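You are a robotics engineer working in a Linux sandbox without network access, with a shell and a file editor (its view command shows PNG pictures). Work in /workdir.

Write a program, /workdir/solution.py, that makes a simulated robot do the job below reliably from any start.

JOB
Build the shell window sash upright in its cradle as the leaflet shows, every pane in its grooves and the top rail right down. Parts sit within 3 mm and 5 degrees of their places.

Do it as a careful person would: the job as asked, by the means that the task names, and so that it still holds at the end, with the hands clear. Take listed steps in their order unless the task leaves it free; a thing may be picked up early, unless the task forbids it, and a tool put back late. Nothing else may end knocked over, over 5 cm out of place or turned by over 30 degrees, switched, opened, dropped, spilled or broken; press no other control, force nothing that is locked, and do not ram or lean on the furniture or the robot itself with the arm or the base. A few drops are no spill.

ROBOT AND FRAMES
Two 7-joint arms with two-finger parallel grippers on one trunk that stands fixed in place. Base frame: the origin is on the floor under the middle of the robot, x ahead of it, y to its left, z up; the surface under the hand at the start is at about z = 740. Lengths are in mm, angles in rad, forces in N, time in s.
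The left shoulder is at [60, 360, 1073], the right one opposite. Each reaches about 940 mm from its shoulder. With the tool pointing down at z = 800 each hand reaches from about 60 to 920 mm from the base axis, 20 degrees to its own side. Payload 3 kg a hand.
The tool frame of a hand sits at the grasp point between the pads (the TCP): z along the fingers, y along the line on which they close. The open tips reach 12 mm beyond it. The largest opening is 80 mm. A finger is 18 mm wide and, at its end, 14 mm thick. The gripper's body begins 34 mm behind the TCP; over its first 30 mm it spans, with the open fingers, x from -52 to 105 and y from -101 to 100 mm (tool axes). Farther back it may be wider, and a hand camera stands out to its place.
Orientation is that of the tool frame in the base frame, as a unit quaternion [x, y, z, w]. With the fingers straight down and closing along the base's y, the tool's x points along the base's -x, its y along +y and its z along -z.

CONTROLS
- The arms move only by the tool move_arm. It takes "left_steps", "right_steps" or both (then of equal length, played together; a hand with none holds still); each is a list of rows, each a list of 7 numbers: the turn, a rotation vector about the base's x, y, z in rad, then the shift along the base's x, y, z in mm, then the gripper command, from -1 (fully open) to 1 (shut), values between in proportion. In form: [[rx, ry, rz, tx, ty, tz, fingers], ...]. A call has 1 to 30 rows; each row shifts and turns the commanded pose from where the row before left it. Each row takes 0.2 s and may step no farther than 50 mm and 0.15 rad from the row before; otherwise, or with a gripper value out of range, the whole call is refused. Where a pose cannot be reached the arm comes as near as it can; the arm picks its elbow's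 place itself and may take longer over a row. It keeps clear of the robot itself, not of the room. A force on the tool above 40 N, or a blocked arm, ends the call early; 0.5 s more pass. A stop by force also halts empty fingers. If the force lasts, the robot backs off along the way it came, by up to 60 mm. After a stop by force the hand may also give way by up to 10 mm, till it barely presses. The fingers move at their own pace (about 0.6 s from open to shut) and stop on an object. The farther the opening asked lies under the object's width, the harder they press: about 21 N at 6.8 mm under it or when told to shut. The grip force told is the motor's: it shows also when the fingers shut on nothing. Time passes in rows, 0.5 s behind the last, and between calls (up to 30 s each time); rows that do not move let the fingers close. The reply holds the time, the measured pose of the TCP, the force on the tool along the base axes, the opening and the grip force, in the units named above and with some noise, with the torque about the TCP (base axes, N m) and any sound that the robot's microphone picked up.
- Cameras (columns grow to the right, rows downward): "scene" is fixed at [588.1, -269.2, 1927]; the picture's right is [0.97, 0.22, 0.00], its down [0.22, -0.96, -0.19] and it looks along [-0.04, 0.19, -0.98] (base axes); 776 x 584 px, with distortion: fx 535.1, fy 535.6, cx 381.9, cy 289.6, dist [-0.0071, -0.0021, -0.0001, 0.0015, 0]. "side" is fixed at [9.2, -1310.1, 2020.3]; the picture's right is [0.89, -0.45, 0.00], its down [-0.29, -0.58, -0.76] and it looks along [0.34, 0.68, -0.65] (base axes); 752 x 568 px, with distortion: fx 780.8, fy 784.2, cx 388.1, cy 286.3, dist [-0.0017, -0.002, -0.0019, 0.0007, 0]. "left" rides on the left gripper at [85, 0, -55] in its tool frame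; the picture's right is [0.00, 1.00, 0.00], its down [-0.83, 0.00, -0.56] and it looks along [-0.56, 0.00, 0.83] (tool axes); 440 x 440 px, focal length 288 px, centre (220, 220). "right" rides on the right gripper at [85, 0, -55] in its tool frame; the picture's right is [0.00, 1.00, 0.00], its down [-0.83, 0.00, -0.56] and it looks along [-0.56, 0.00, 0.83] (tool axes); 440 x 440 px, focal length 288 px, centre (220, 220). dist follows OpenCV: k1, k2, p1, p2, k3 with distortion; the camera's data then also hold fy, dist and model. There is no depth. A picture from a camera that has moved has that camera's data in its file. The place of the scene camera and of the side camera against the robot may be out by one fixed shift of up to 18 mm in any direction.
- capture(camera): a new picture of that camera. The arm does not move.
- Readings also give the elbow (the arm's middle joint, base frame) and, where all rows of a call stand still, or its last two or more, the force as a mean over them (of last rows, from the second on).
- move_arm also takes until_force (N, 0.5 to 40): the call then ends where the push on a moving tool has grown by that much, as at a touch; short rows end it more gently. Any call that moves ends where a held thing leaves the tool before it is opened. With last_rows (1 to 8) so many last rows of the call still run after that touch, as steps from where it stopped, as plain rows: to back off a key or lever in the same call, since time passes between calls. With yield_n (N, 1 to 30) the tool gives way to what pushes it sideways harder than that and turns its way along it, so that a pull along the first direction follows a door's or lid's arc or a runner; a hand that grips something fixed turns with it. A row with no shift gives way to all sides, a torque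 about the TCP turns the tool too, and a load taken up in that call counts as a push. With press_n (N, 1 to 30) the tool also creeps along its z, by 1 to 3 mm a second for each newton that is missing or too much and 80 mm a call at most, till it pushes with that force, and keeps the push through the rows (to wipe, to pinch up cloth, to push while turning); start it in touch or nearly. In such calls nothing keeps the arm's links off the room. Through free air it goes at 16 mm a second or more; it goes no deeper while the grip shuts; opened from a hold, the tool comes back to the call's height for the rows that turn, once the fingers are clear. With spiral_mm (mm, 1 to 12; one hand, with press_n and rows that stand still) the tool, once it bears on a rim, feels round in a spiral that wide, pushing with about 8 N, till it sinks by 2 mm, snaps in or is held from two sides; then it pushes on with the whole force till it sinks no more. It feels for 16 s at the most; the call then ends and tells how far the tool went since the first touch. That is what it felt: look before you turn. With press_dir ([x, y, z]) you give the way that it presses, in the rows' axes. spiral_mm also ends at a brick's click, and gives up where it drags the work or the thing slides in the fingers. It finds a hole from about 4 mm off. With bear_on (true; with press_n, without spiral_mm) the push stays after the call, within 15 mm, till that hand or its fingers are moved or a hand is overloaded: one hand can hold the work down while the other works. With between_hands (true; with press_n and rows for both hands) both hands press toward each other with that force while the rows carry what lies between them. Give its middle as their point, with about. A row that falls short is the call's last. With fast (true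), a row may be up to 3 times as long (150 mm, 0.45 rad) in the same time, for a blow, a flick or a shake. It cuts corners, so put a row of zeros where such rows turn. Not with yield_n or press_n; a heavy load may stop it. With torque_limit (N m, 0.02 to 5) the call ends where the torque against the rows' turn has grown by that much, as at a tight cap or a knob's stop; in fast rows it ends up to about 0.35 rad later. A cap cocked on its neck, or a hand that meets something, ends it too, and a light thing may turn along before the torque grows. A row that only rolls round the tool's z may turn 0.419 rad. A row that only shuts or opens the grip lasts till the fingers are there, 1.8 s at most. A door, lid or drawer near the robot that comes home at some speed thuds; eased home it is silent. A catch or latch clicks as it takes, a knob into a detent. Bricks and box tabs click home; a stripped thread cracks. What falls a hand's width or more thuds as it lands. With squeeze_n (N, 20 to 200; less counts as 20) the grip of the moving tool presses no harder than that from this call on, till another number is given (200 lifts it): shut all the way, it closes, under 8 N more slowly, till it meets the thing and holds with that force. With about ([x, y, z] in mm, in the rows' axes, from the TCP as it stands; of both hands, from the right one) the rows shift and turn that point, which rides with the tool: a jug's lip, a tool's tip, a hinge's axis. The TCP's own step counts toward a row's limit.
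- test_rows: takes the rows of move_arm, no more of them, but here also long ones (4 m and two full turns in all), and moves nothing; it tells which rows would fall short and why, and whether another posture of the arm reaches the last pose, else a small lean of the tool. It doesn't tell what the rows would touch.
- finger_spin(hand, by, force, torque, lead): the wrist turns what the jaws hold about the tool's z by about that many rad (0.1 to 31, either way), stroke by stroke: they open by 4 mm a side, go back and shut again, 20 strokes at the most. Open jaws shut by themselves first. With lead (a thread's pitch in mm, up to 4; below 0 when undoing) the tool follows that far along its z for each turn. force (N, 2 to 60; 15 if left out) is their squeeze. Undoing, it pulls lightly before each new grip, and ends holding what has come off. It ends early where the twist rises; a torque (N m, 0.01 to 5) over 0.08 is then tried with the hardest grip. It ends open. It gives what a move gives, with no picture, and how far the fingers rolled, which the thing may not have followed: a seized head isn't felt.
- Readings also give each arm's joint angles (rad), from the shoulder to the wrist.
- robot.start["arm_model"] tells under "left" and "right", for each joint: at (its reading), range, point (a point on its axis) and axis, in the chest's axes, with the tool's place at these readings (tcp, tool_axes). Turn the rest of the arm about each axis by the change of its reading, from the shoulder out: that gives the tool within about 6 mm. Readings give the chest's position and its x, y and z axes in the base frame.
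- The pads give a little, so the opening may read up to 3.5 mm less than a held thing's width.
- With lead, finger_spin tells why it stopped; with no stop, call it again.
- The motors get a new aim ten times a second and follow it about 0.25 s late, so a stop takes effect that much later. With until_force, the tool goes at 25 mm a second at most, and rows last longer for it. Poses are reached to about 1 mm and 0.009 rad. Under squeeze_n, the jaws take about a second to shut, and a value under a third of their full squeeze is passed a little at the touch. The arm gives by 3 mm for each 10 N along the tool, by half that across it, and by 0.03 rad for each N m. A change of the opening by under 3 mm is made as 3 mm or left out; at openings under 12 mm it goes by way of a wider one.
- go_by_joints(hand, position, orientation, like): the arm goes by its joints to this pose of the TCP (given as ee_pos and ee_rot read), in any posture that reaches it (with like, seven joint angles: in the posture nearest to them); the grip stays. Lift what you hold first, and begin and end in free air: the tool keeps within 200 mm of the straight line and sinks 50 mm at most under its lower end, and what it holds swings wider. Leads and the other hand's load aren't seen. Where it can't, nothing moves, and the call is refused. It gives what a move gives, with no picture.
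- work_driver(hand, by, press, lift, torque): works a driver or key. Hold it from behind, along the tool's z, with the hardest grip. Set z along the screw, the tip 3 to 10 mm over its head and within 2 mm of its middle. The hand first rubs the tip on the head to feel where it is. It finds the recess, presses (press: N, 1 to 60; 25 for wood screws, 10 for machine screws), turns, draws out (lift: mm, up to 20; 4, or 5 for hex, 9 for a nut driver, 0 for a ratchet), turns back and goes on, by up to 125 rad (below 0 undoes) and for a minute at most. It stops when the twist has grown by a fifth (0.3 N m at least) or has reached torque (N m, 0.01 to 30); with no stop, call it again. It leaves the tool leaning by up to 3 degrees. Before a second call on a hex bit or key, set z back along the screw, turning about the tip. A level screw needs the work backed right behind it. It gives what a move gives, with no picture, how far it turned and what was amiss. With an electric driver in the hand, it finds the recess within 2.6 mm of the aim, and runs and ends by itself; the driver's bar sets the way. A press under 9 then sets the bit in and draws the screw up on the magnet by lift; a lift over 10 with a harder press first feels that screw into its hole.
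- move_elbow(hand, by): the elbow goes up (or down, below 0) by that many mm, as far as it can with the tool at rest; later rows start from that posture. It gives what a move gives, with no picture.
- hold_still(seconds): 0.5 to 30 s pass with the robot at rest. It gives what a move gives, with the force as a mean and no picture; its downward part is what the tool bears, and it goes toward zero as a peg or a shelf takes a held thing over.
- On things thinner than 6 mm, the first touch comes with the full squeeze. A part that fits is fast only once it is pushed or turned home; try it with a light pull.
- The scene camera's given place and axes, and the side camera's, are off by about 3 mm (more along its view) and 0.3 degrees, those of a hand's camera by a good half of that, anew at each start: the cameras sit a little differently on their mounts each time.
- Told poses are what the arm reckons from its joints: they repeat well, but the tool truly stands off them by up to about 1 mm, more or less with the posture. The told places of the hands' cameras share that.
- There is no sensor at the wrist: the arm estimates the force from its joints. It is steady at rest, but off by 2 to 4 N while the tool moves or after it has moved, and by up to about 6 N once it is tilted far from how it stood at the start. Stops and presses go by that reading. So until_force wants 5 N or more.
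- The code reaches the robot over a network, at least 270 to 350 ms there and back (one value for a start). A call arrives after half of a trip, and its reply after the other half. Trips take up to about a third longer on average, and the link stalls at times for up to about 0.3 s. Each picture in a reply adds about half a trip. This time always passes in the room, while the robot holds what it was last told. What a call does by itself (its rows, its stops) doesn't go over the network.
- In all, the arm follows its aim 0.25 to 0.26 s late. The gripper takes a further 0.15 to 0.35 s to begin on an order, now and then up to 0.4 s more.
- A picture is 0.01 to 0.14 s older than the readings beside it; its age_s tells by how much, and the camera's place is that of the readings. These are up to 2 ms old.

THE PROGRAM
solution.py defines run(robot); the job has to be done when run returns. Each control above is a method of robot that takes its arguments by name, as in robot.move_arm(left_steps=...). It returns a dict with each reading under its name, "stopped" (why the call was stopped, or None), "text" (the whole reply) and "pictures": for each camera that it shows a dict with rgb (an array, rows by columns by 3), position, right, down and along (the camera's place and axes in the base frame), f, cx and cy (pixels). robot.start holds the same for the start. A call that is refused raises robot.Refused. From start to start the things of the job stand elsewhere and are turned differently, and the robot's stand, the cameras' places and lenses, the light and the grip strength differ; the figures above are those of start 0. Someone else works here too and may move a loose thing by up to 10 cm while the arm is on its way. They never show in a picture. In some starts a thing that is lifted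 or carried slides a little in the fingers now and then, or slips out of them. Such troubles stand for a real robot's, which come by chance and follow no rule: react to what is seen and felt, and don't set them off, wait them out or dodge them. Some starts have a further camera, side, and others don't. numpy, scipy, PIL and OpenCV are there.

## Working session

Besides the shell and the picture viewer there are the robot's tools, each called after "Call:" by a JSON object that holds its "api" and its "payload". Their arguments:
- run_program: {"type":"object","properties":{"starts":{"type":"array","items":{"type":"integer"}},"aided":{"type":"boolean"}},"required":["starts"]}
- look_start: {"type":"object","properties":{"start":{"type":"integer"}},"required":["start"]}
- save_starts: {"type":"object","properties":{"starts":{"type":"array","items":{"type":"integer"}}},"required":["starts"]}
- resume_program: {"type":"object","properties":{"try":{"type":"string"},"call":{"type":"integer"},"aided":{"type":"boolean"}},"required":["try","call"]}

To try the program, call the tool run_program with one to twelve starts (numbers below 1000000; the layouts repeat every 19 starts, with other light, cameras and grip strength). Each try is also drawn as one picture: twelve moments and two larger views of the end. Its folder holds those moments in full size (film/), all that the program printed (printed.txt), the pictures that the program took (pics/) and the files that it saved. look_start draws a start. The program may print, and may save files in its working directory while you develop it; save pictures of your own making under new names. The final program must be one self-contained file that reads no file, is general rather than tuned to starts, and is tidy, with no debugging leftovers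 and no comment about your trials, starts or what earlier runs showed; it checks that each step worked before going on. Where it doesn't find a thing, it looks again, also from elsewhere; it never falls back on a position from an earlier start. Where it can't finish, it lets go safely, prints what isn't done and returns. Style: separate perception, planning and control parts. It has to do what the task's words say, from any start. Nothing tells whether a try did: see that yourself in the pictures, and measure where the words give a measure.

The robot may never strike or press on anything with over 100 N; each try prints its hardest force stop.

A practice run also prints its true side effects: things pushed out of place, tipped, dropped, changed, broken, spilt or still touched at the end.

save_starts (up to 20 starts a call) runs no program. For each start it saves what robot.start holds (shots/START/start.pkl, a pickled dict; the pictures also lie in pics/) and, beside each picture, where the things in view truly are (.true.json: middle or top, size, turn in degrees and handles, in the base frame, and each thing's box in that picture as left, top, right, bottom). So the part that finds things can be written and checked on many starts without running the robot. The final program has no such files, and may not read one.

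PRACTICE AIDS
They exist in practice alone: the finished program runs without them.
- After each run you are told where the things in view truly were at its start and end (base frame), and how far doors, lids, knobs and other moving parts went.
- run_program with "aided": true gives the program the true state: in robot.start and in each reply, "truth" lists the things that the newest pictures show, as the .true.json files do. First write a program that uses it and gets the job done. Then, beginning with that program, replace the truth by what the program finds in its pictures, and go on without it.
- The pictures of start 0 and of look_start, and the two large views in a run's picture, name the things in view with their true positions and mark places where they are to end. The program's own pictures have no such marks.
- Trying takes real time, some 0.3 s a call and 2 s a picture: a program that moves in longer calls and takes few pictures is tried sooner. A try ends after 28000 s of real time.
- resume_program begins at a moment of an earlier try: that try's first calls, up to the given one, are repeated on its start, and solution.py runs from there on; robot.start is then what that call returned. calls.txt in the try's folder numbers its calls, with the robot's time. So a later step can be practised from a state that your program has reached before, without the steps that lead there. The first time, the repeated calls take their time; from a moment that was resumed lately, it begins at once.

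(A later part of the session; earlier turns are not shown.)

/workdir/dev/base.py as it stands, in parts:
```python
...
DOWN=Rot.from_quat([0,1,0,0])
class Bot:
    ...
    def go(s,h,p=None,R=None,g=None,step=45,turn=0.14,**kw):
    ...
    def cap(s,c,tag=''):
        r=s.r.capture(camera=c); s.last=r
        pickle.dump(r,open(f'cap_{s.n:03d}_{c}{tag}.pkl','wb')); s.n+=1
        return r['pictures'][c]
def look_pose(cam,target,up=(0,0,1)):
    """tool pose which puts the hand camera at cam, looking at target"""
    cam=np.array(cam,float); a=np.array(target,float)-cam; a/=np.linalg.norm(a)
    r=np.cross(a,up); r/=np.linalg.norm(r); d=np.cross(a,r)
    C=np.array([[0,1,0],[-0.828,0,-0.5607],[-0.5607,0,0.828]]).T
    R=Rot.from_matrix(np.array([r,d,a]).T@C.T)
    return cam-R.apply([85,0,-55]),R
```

View /workdir/v/a.png

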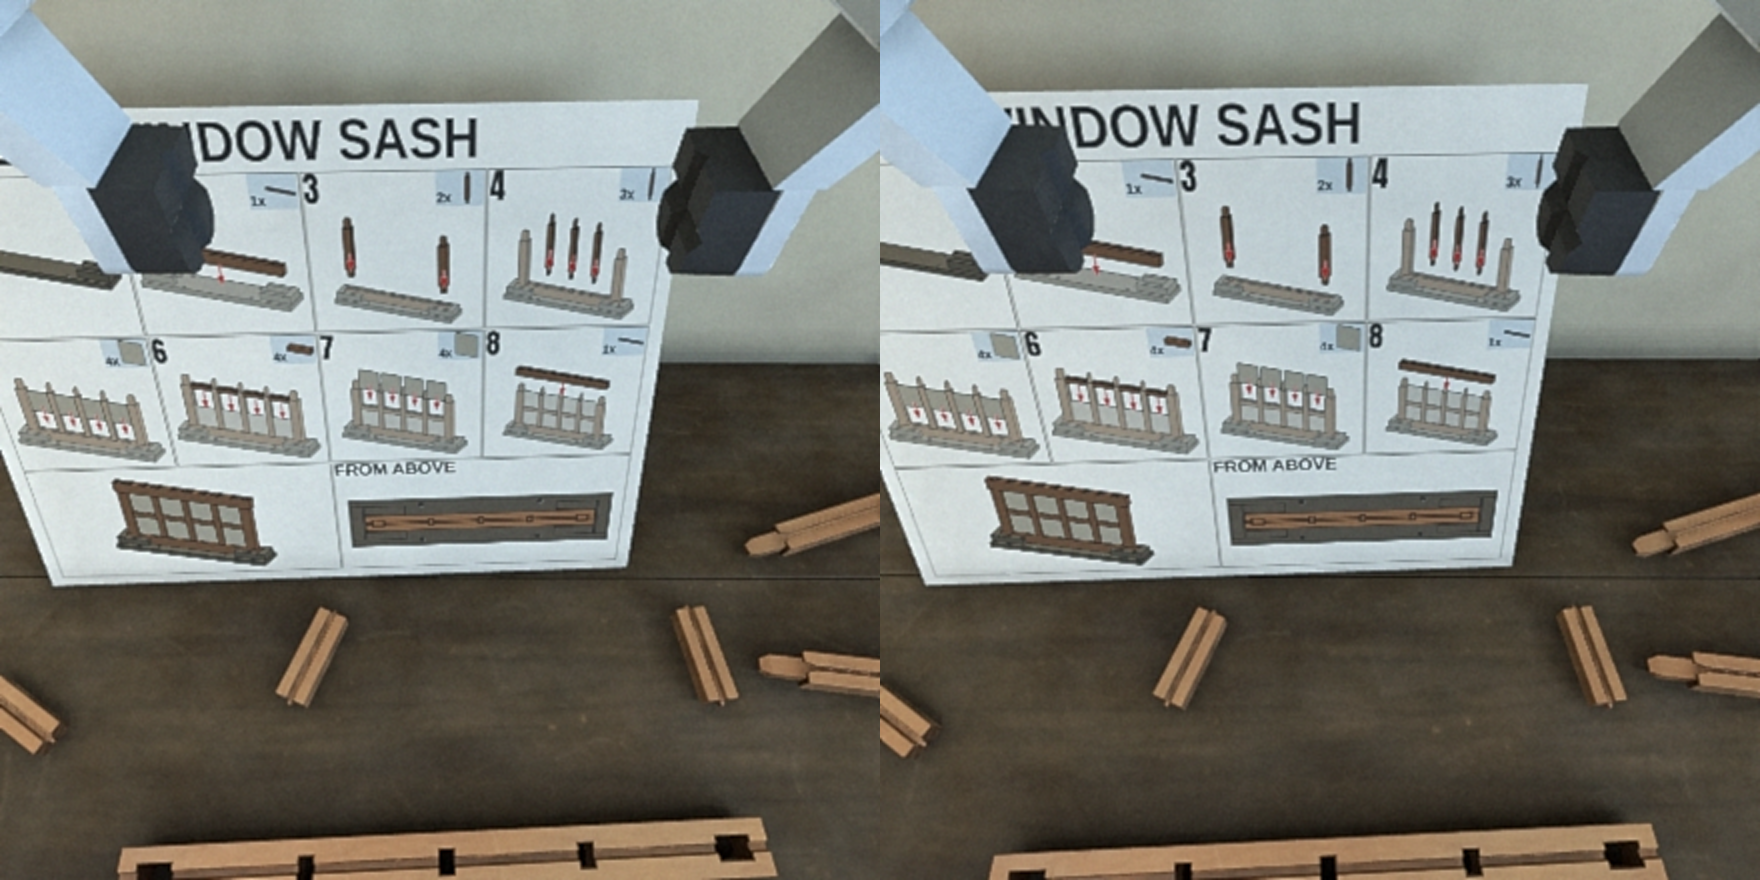

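```bash
cd /workdir; cat dev/base.py > solution.py; cat >> solution.py <<'EOF'
def Rz(d): return Rot.from_euler('z',d,degrees=True)
def run(robot):
    b=Bot(robot)
    def view(h,t,yaw,zt=800,back=30,tilt=0):
        R=Rz(yaw)*Rot.from_euler('y',tilt,degrees=True)*DOWN
        p=np.array([t[0],t[1],zt])+Rz(yaw).apply([back,0,0])
        b.go(h,[*b.p[h][:2],880]); b.go(h,[p[0],p[1],880],R); b.go(h,p); b.cap(h)
    r=b.go('left',[450,450,1100])
    # rail
    view('right',(668,-205),0,800); view('right',(663,-50),0,800); view('right',(668,-215),90,800)
    # cradle
    view('right',(570,-170),0,800); view('right',(570,-170),90,800); view('right',(570,-170),-90,800)
    # stile
    view('right',(470,-275),11,800); view('right',(470,-275),-79,800); view('right',(484,-345),11,850,0)
    # mullion
    view('right',(555,-310),25,790); view('right',(555,-310),-65,790); view('right',(586,-380),25,850,0)
    # short bar
    view('right',(757,-210),10,785); view('right',(757,-210),100,785)
    b.go('right',[*b.p['right'][:2],950]); b.go('right',[500,-300,1000],DOWN)
    b.go('left',[520,350,900],Rz(17)*DOWN); b.cap('left')
    view('left',(494,300),17,840); view('left',(494,300),-73,840); view('left',(494,300),107,840)
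    # hands seen by each other
    b.go('left',[*b.p['left'][:2],1000]); b.go('left',[500,250,1000],DOWN)
    b.go('right',[500,-150,1000],DOWN)
    p,R=look_pose([500,150,1080],[500,-150,1050],up=(0,0,-1))
    b.go('left',[500,200,1000],Rz(-90)*DOWN)
    b.go('left',p,R); b.cap('left'); b.cap('side')
    b.go('right',[500,-150,1000],Rz(90)*DOWN); b.cap('left')
    b.go('right',[500,-150,1000],Rz(90)*DOWN,g=1); b.go('right'); b.cap('left'); b.cap('right')
    b.go('right',[500,-150,1000],Rz(-90)*DOWN); b.cap('left')
EOF
```

```text
(no output)
```

Call:
{"api": "run_program", "payload": {"starts": [0], "aided": true}}

```text
start 0: the program ran to its end; ended at 154 s after 88 calls; force stops 0; side effects: none; picture: runs/003_start0/film.png
truly, at the start (base frame, mm): sash rail middle [455.0, 10.0, 754.0], turned -87.0 degrees; sash rail middle [663.0, -50.0, 754.0], turned -88.0 degrees; sash stile middle [385.0, -195.0, 753.0], turned 96.0 degrees; sash mullion middle [586.0, -380.0, 748.0], turned -65.0 degrees; sash mullion middle [879.0, -366.0, 748.0], turned 107.0 degrees; sash mullion middle [759.0, -353.0, 748.0], turned -96.0 degrees; sash stile middle [484.0, -345.0, 753.0], turned -79.0 degrees; shell pane middle [415.0, 368.0, 779.0], turned -73.0 degrees; shell pane middle [441.0, 284.0, 779.0], turned -73.0 degrees; shell pane middle [469.0, 384.0, 779.0], turned -73.0 degrees; shell pane middle [494.0, 300.0, 779.0], turned -73.0 degrees; shell pane middle [522.0, 400.0, 779.0], turned -73.0 degrees; shell pane middle [548.0, 316.0, 779.0], turned -73.0 degrees; shell pane middle [576.0, 417.0, 779.0], turned -73.0 degrees; shell pane middle [601.0, 332.0, 779.0], turned -73.0 degrees; short bar middle [774.0, 39.0, 747.0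], turned 158.0 degrees
truly, at the end (base frame, mm): sash rail middle [455.0, 10.0, 754.0], turned -87.0 degrees; sash rail middle [663.0, -50.0, 754.0], turned -88.0 degrees; sash stile middle [385.0, -195.0, 753.0], turned 96.0 degrees; sash mullion middle [586.0, -380.0, 748.0], turned -65.0 degrees; sash mullion middle [879.0, -366.0, 748.0], turned 107.0 degrees; sash mullion middle [759.0, -353.0, 748.0], turned -96.0 degrees; sash stile middle [484.0, -345.0, 753.0], turned -79.0 degrees; shell pane middle [415.0, 368.0, 779.0], turned -73.0 degrees; shell pane middle [441.0, 284.0, 779.0], turned -73.0 degrees; shell pane middle [469.0, 384.0, 779.0], turned -73.0 degrees; shell pane middle [494.0, 300.0, 779.0], turned -73.0 degrees; shell pane middle [522.0, 400.0, 779.0], turned -73.0 degrees; shell pane middle [548.0, 316.0, 779.0], turned -73.0 degrees; shell pane middle [576.0, 417.0, 779.0], turned -73.0 degrees; shell pane middle [601.0, 332.0, 779.0], turned -73.0 degrees; short bar middle [774.0, 39.0, 747.0], turned 158.0 degrees
```

```bash
cd /workdir; cat > dev/mont.py <<'EOF'
import sys,cv2,numpy as np,pickle,glob
def load(f):
    if f.endswith('.pkl'):
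        r=pickle.load(open(f,'rb')); p=list(r['pictures'].values())[0] if 'pictures' in r else r
        return p['rgb'][:,:,::-1].copy()
    return cv2.imread(f)
def mont(fs,out,cols=2,sc=2.0):
    ims=[]
    for f in fs:
        im=load(f) if isinstance(f,str) else f
        im=cv2.resize(im,None,fx=sc,fy=sc,interpolation=cv2.INTER_CUBIC)
        if isinstance(f,str): cv2.putText(im,f.split('/')[-1],(5,16),0,0.5,(0,255,255),1)
        ims.append(im)
    H=max(i.shape[0] for i in ims); W=max(i.shape[1] for i in ims)
    rows=(len(ims)+cols-1)//cols
    o=np.zeros((rows*H,cols*W,3),np.uint8)
    for k,i in enumerate(ims): o[k//cols*H:k//cols*H+i.shape[0],k%cols*W:k%cols*W+i.shape[1]]=i
    cv2.imwrite(out,o)
if __name__=='__main__':
    mont(sys.argv[4:],sys.argv[1],int(sys.argv[2]),float(sys.argv[3]))
EOF
R=runs/003_start0; python3 dev/mont.py v/a.png 3 1.4 $R/cap_00[0-5]*; python3 dev/mont.py v/b.png 3 1.4 $R/cap_00[6-9]* $R/cap_01[01]*;  python3 dev/mont.py v/c.png 3 1.4 $R/cap_01[2-7]*; python3 dev/mont.py v/d.png 3 1.2 $R/cap_018* $R/cap_02*
```

```text
(no output)
```

View /workdir/v/a.png

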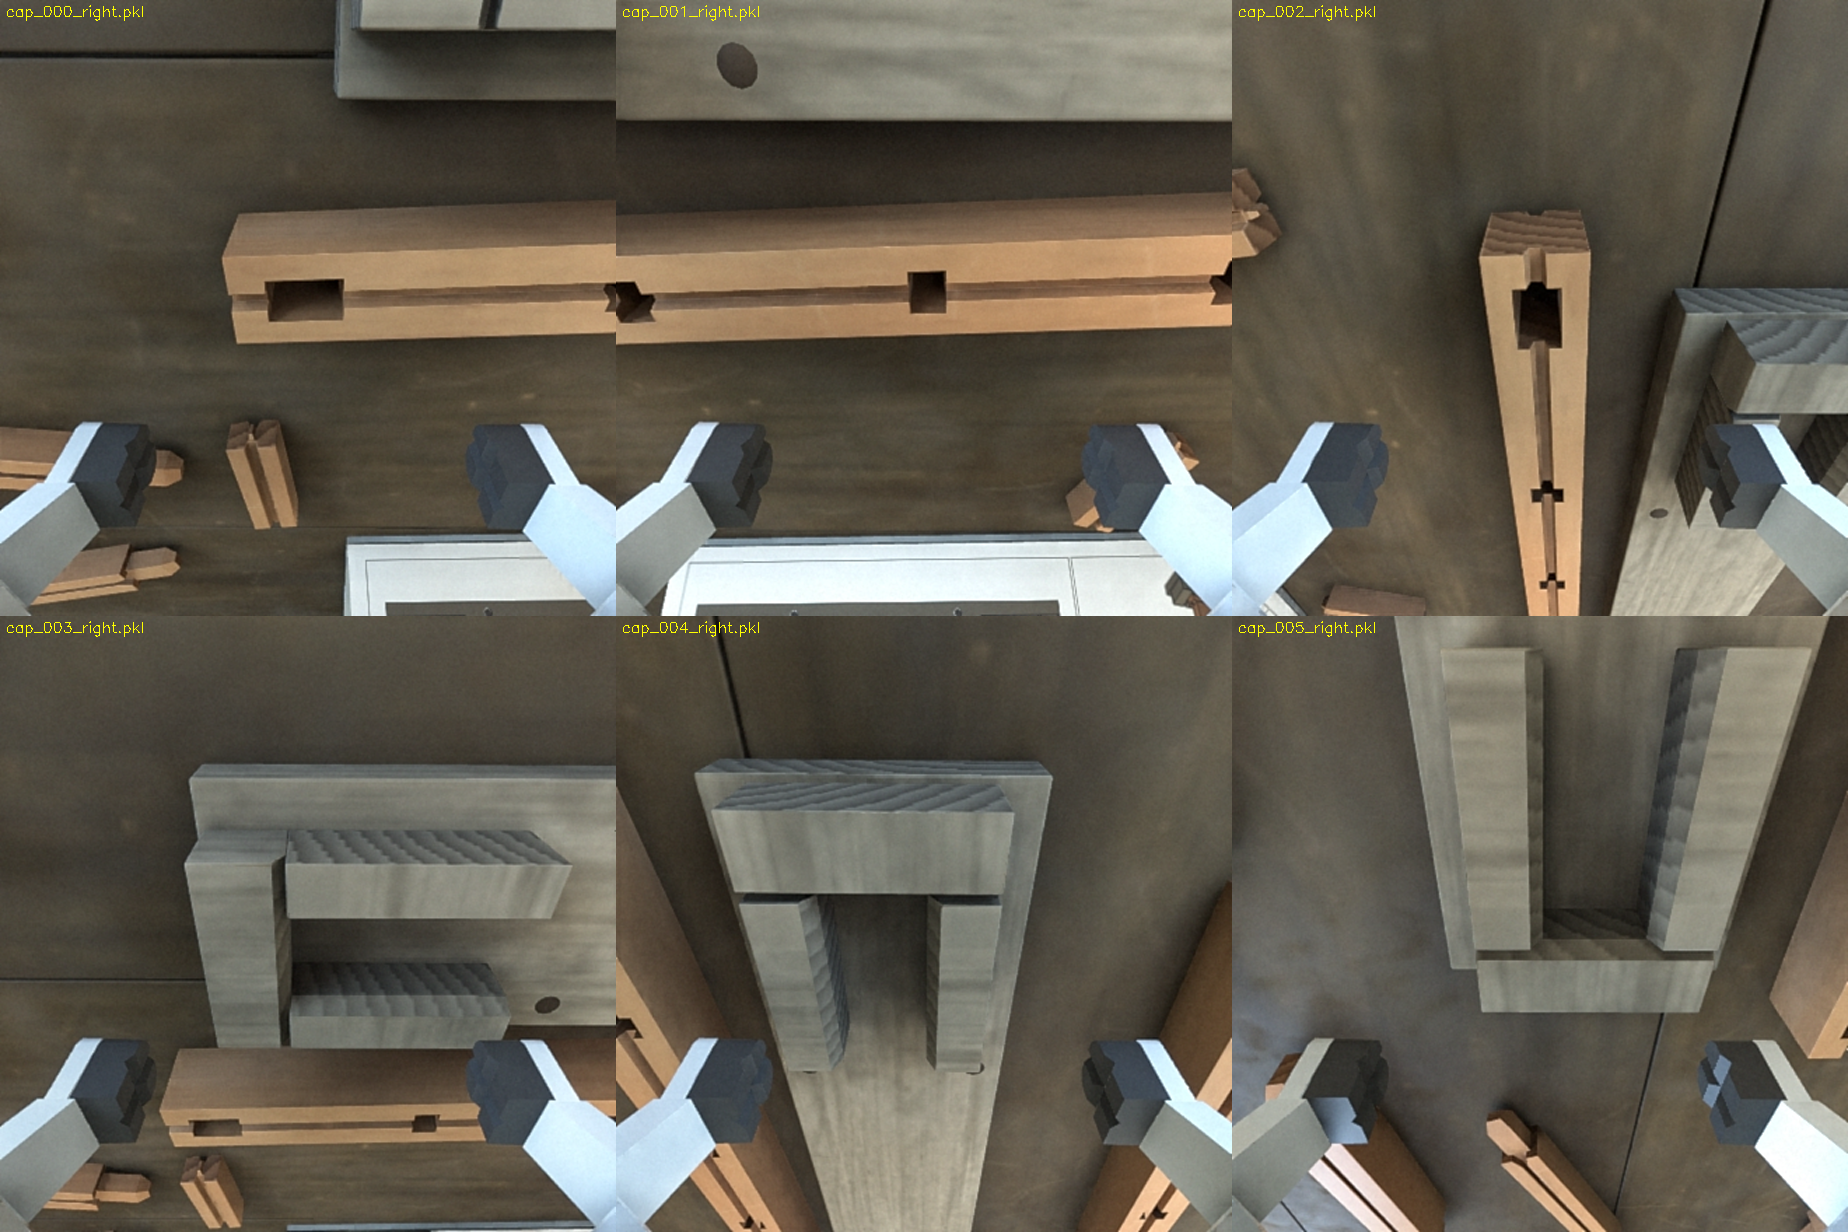

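View /workdir/v/b.png

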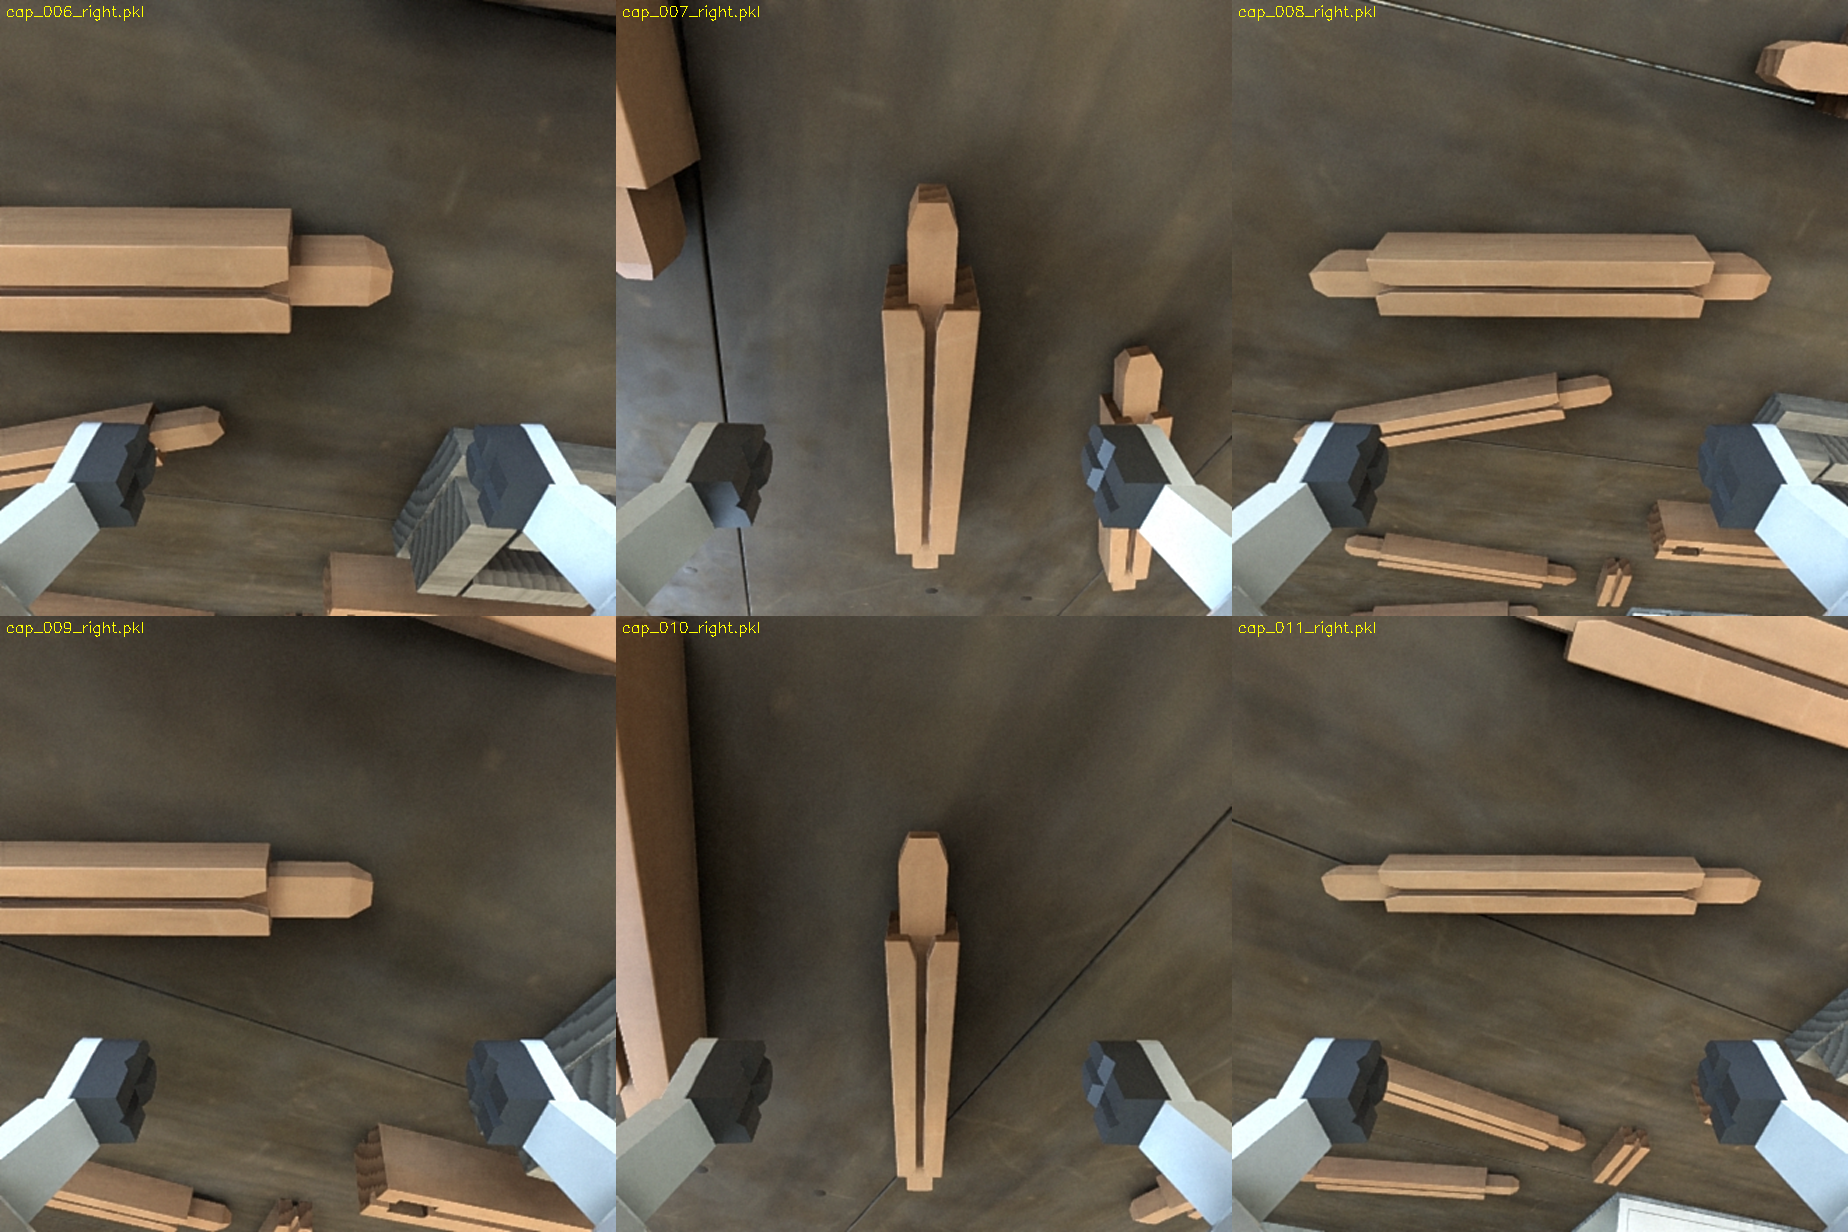

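View /workdir/v/c.png

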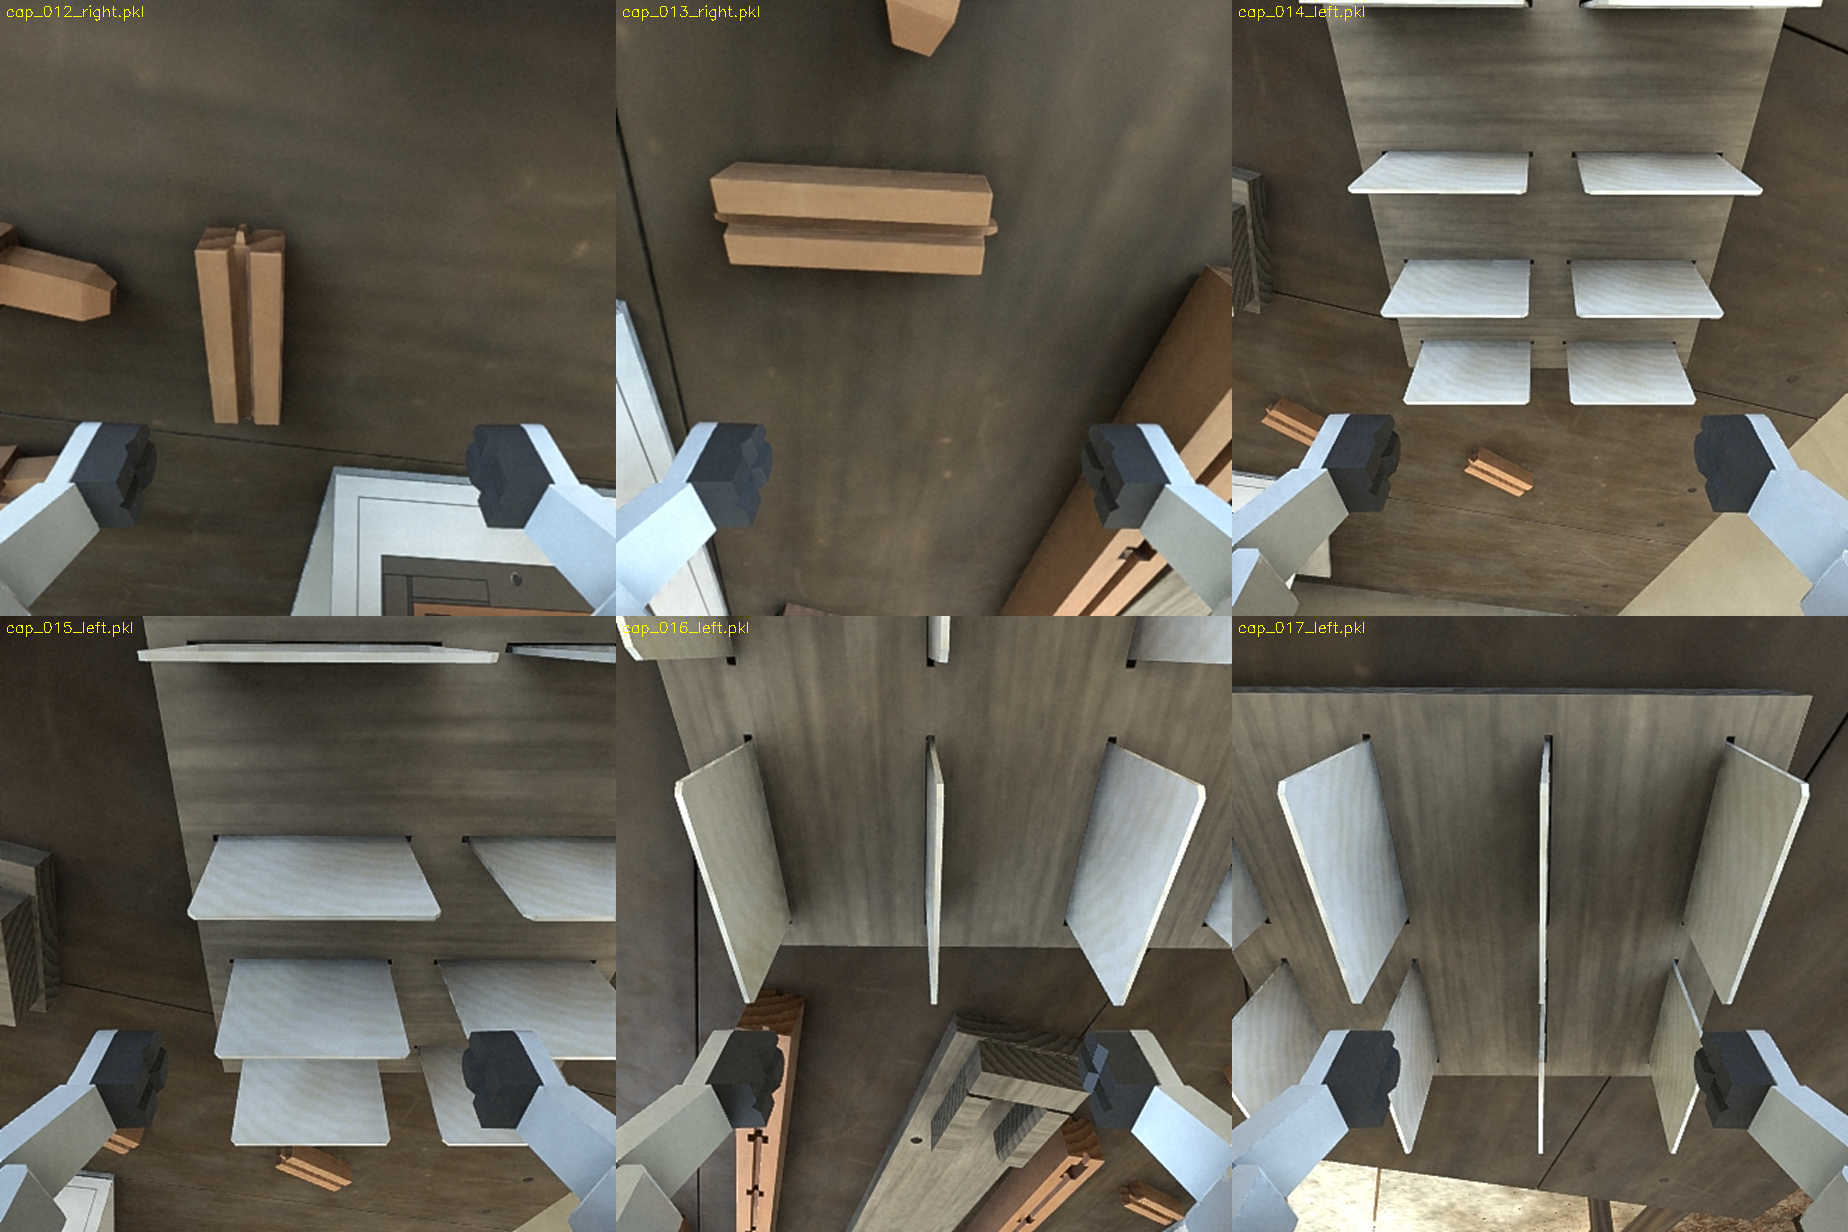

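View /workdir/v/d.png

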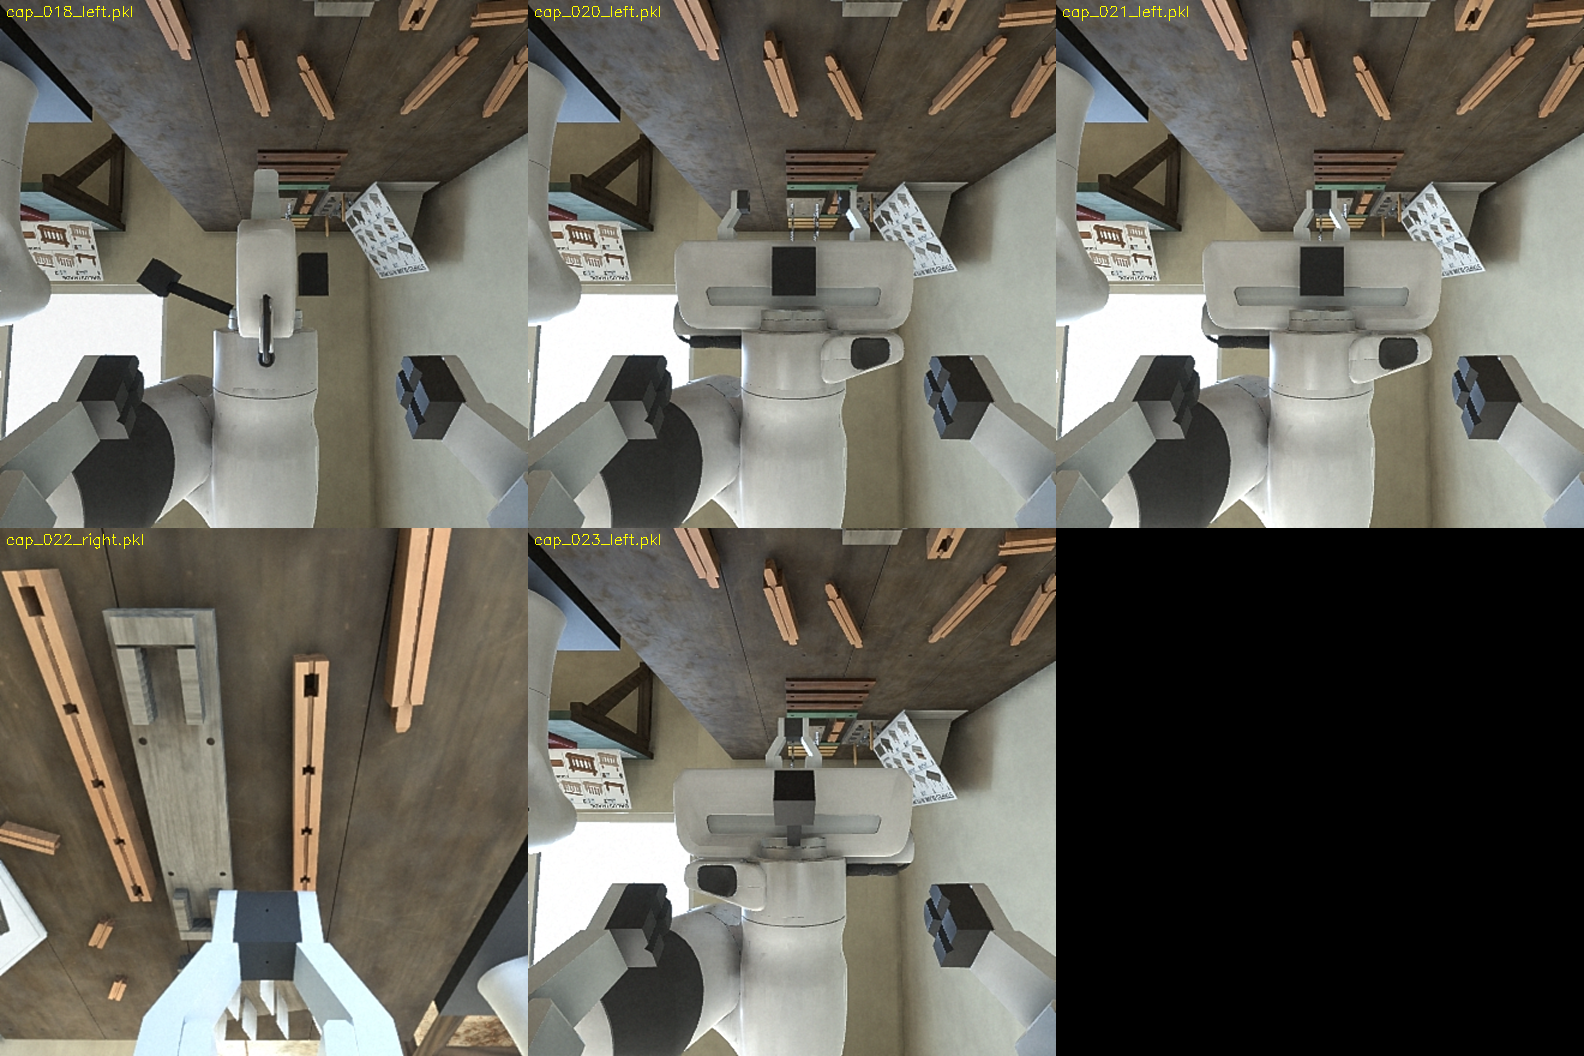

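```bash
cd /workdir; cat > dev/meas.py <<'EOF'
import pickle,glob,numpy as np,cv2
def pic(run,n):
    r=pickle.load(open(glob.glob(f'runs/{run}*/cap_{n:03d}*')[0],'rb')); return list(r['pictures'].values())[0],r
def ray(p,u,v):
    return p['along']+p['right']*(u-p['cx'])/p['f']+p['down']*(v-p['cy'])/p['f']
def onz(p,u,v,z):
    d=ray(p,u,v); return p['position']+d*(z-p['position'][2])/d[2]
def ortho(p,o,ax,ay,xr,yr,res=10):
    X,Y=np.meshgrid(np.arange(xr[0],xr[1],1/res),np.arange(yr[1],yr[0],-1/res))
    P=np.array(o)+X[...,None]*np.array(ax)+Y[...,None]*np.array(ay)-p['position']
    z=P@p['along']; u=P@p['right']/z*p['f']+p['cx']; v=P@p['down']/z*p['f']+p['cy']
    im=cv2.remap(p['rgb'][:,:,::-1].copy(),u.astype('f4'),v.astype('f4'),cv2.INTER_CUBIC)
    for x in range(int(np.ceil(xr[0]/5))*5,int(xr[1]),5):
        c=int((x-xr[0])*res); im[:8,c]=(0,255,255); cv2.putText(im,str(x),(c-8,20),0,0.35,(0,255,255))
    for y in range(int(np.ceil(yr[0]/5))*5,int(yr[1]),5):
        c=int((yr[1]-y)*res); im[min(c,len(im)-1),:8]=(0,255,255); cv2.putText(im,str(y),(10,c+4),0,0.35,(0,255,255))
    return im
def axes(yaw):
    a=np.radians(yaw); return np.array([np.cos(a),np.sin(a),0]),np.array([-np.sin(a),np.cos(a),0])
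EOF
python3 - <<'EOF'
import sys; sys.path.insert(0,'dev')
from meas import *
from mont import mont
ims=[]
ax,ay=axes(-88)
ims.append(ortho(pic('003',2)[0],[663,-50,768],ax,ay,(125,195),(-18,18),12))
ims.append(ortho(pic('003',2)[0],np.array([663,-50,754])+176*ax,ay,[0,0,1],(-35,35),(-18,18),12))
ax,ay=axes(101)
ims.append(ortho(pic('003',7)[0],[484,-345,766],ax,ay,(35,105),(-18,18),12))
ims.append(ortho(pic('003',7)[0],[484,-345,763],ax,ay,(35,105),(-18,18),12))
ax,ay=axes(115)
ims.append(ortho(pic('003',10)[0],[586,-380,756],ax,ay,(35,105),(-18,18),12))
ims.append(ortho(pic('003',10)[0],[586,-380,753],ax,ay,(35,105),(-18,18),12))
ax,ay=axes(0)
ims.append(ortho(pic('003',12)[0],[757,-210,754],*axes(10),(-35,35),(-18,18),12))
ims.append(ortho(pic('003',13)[0],[757,-210,754],*axes(10),(-35,35),(-18,18),12))
mont(ims,'v/a.png',2,1)
EOF
```

```text
(no output)
```

View /workdir/v/a.png

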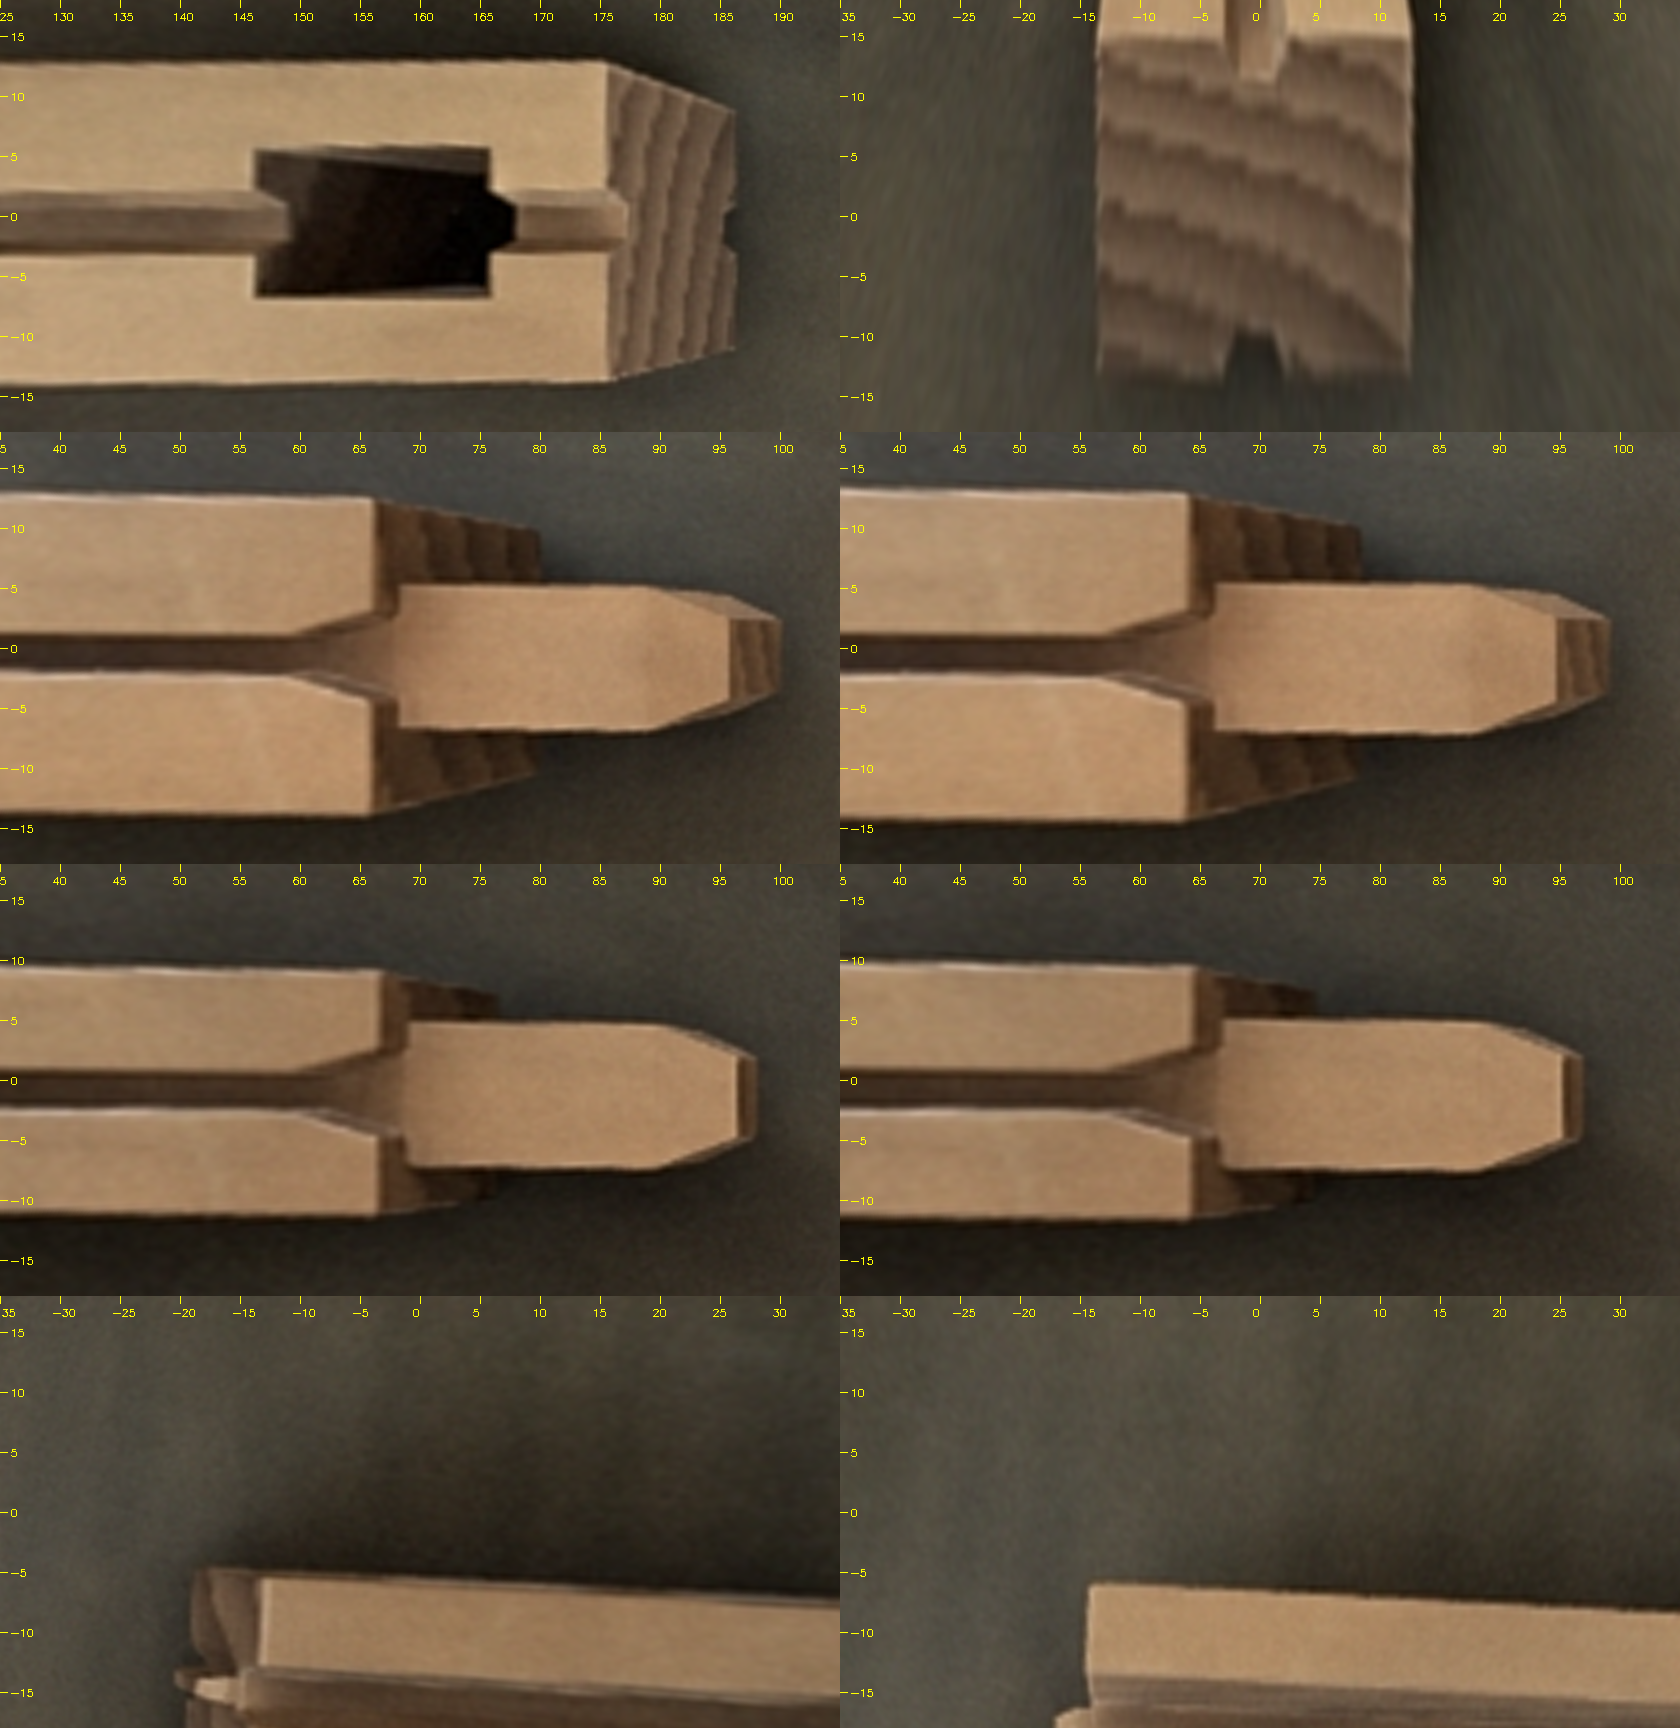

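```bash
cd /workdir; cat dev/base.py > solution.py; cat >> solution.py <<'EOF'
def Rz(d): return Rot.from_euler('z',d,degrees=True)
def Rx(d): return Rot.from_euler('x',d,degrees=True)
def Ry(d): return Rot.from_euler('y',d,degrees=True)
def brief(r,h): print(r['time'],r['stopped'],r[h+'_ee_pos'],r[h+'_ft_force'],r[h+'_wrist_torque'],r[h+'_grip_width'],r[h+'_grip_force'])
def run(robot):
    b=Bot(robot)
    r=robot.test_rows(right_steps=[[0,0,0,100,0,0,-1],[0,0,0,200,100,0,-1],[0,0,2,0,0,0,-1]]); print(r)
    r=robot.test_rows(right_steps=[[0,0,0,100,0,0,-1]]); print(r['text'])
    p,R=look_pose([500,120,930],[500,-100,930],up=(0,0,-1))
    b.go('left',[520,250,1000],Rz(-90)*DOWN)
    b.go('left',p,R)
    def pick(x,y,z,yaw):
        b.go('right',[*b.p['right'][:2],880]); b.go('right',[x,y,880],Rz(yaw)*DOWN,g=-0.2); b.go('right',[x,y,z]); b.cap('right')
        r=b.go('right',g=1); brief(r,'right'); b.go('right',[x,y,880]); r=robot.hold_still(seconds=1); brief(r,'right')
    def put(x,y,z,yaw):
        b.go('right',[500,-150,930]);b.go('right',[x,y,880],Rz(yaw)*DOWN); b.go('right',[x,y,z]); b.go('right',g=-0.2);b.go('right',[x,y,880])
    for (x,y,z,yaw),yy,xo in [((484+8,-345-40,757,101),-30,20),((586+17,-380-36,755,115),-30,20),((759,-226,754,8),10,0)]:
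        pick(x,y,z,yaw)
        b.go('right',[500,-150,930]); b.go('right',[500-xo,yy,930],Rz(0)*DOWN); b.cap('left'); b.cap('right')
        b.go('right',[500,yy-100,950]); b.go('right',[500,yy-(110 if xo else 15),950],Rz(90)*DOWN); b.cap('left')
        put(x,y,z,yaw)
    b.go('left',[520,250,1000],Rz(-90)*DOWN)
    b.go('left',[494,300,880],Rz(-73)*DOWN,g=0.4); b.go('left',[494,300,808]); b.cap('left')
    r=b.go('left',g=1,squeeze_n=20); brief(r,'left');  b.go('left',[494,300,900]); b.cap('left')
    b.go('left',[500,100,980],Rz(0)*DOWN); b.cap('left')
    p,R=look_pose([500,-40,950],[500,100,950],up=(0,0,-1))
    b.go('right',[500,-200,1000],Rz(90)*DOWN); b.go('right',p,R); b.cap('right')
    b.go('left',[500,140,980]);b.go('left',[500,140,980],Rz(-90)*DOWN); b.cap('right')
    r=b.cap('scene'); print(b.last['truth'])
EOF
```

```text
(no output)
```

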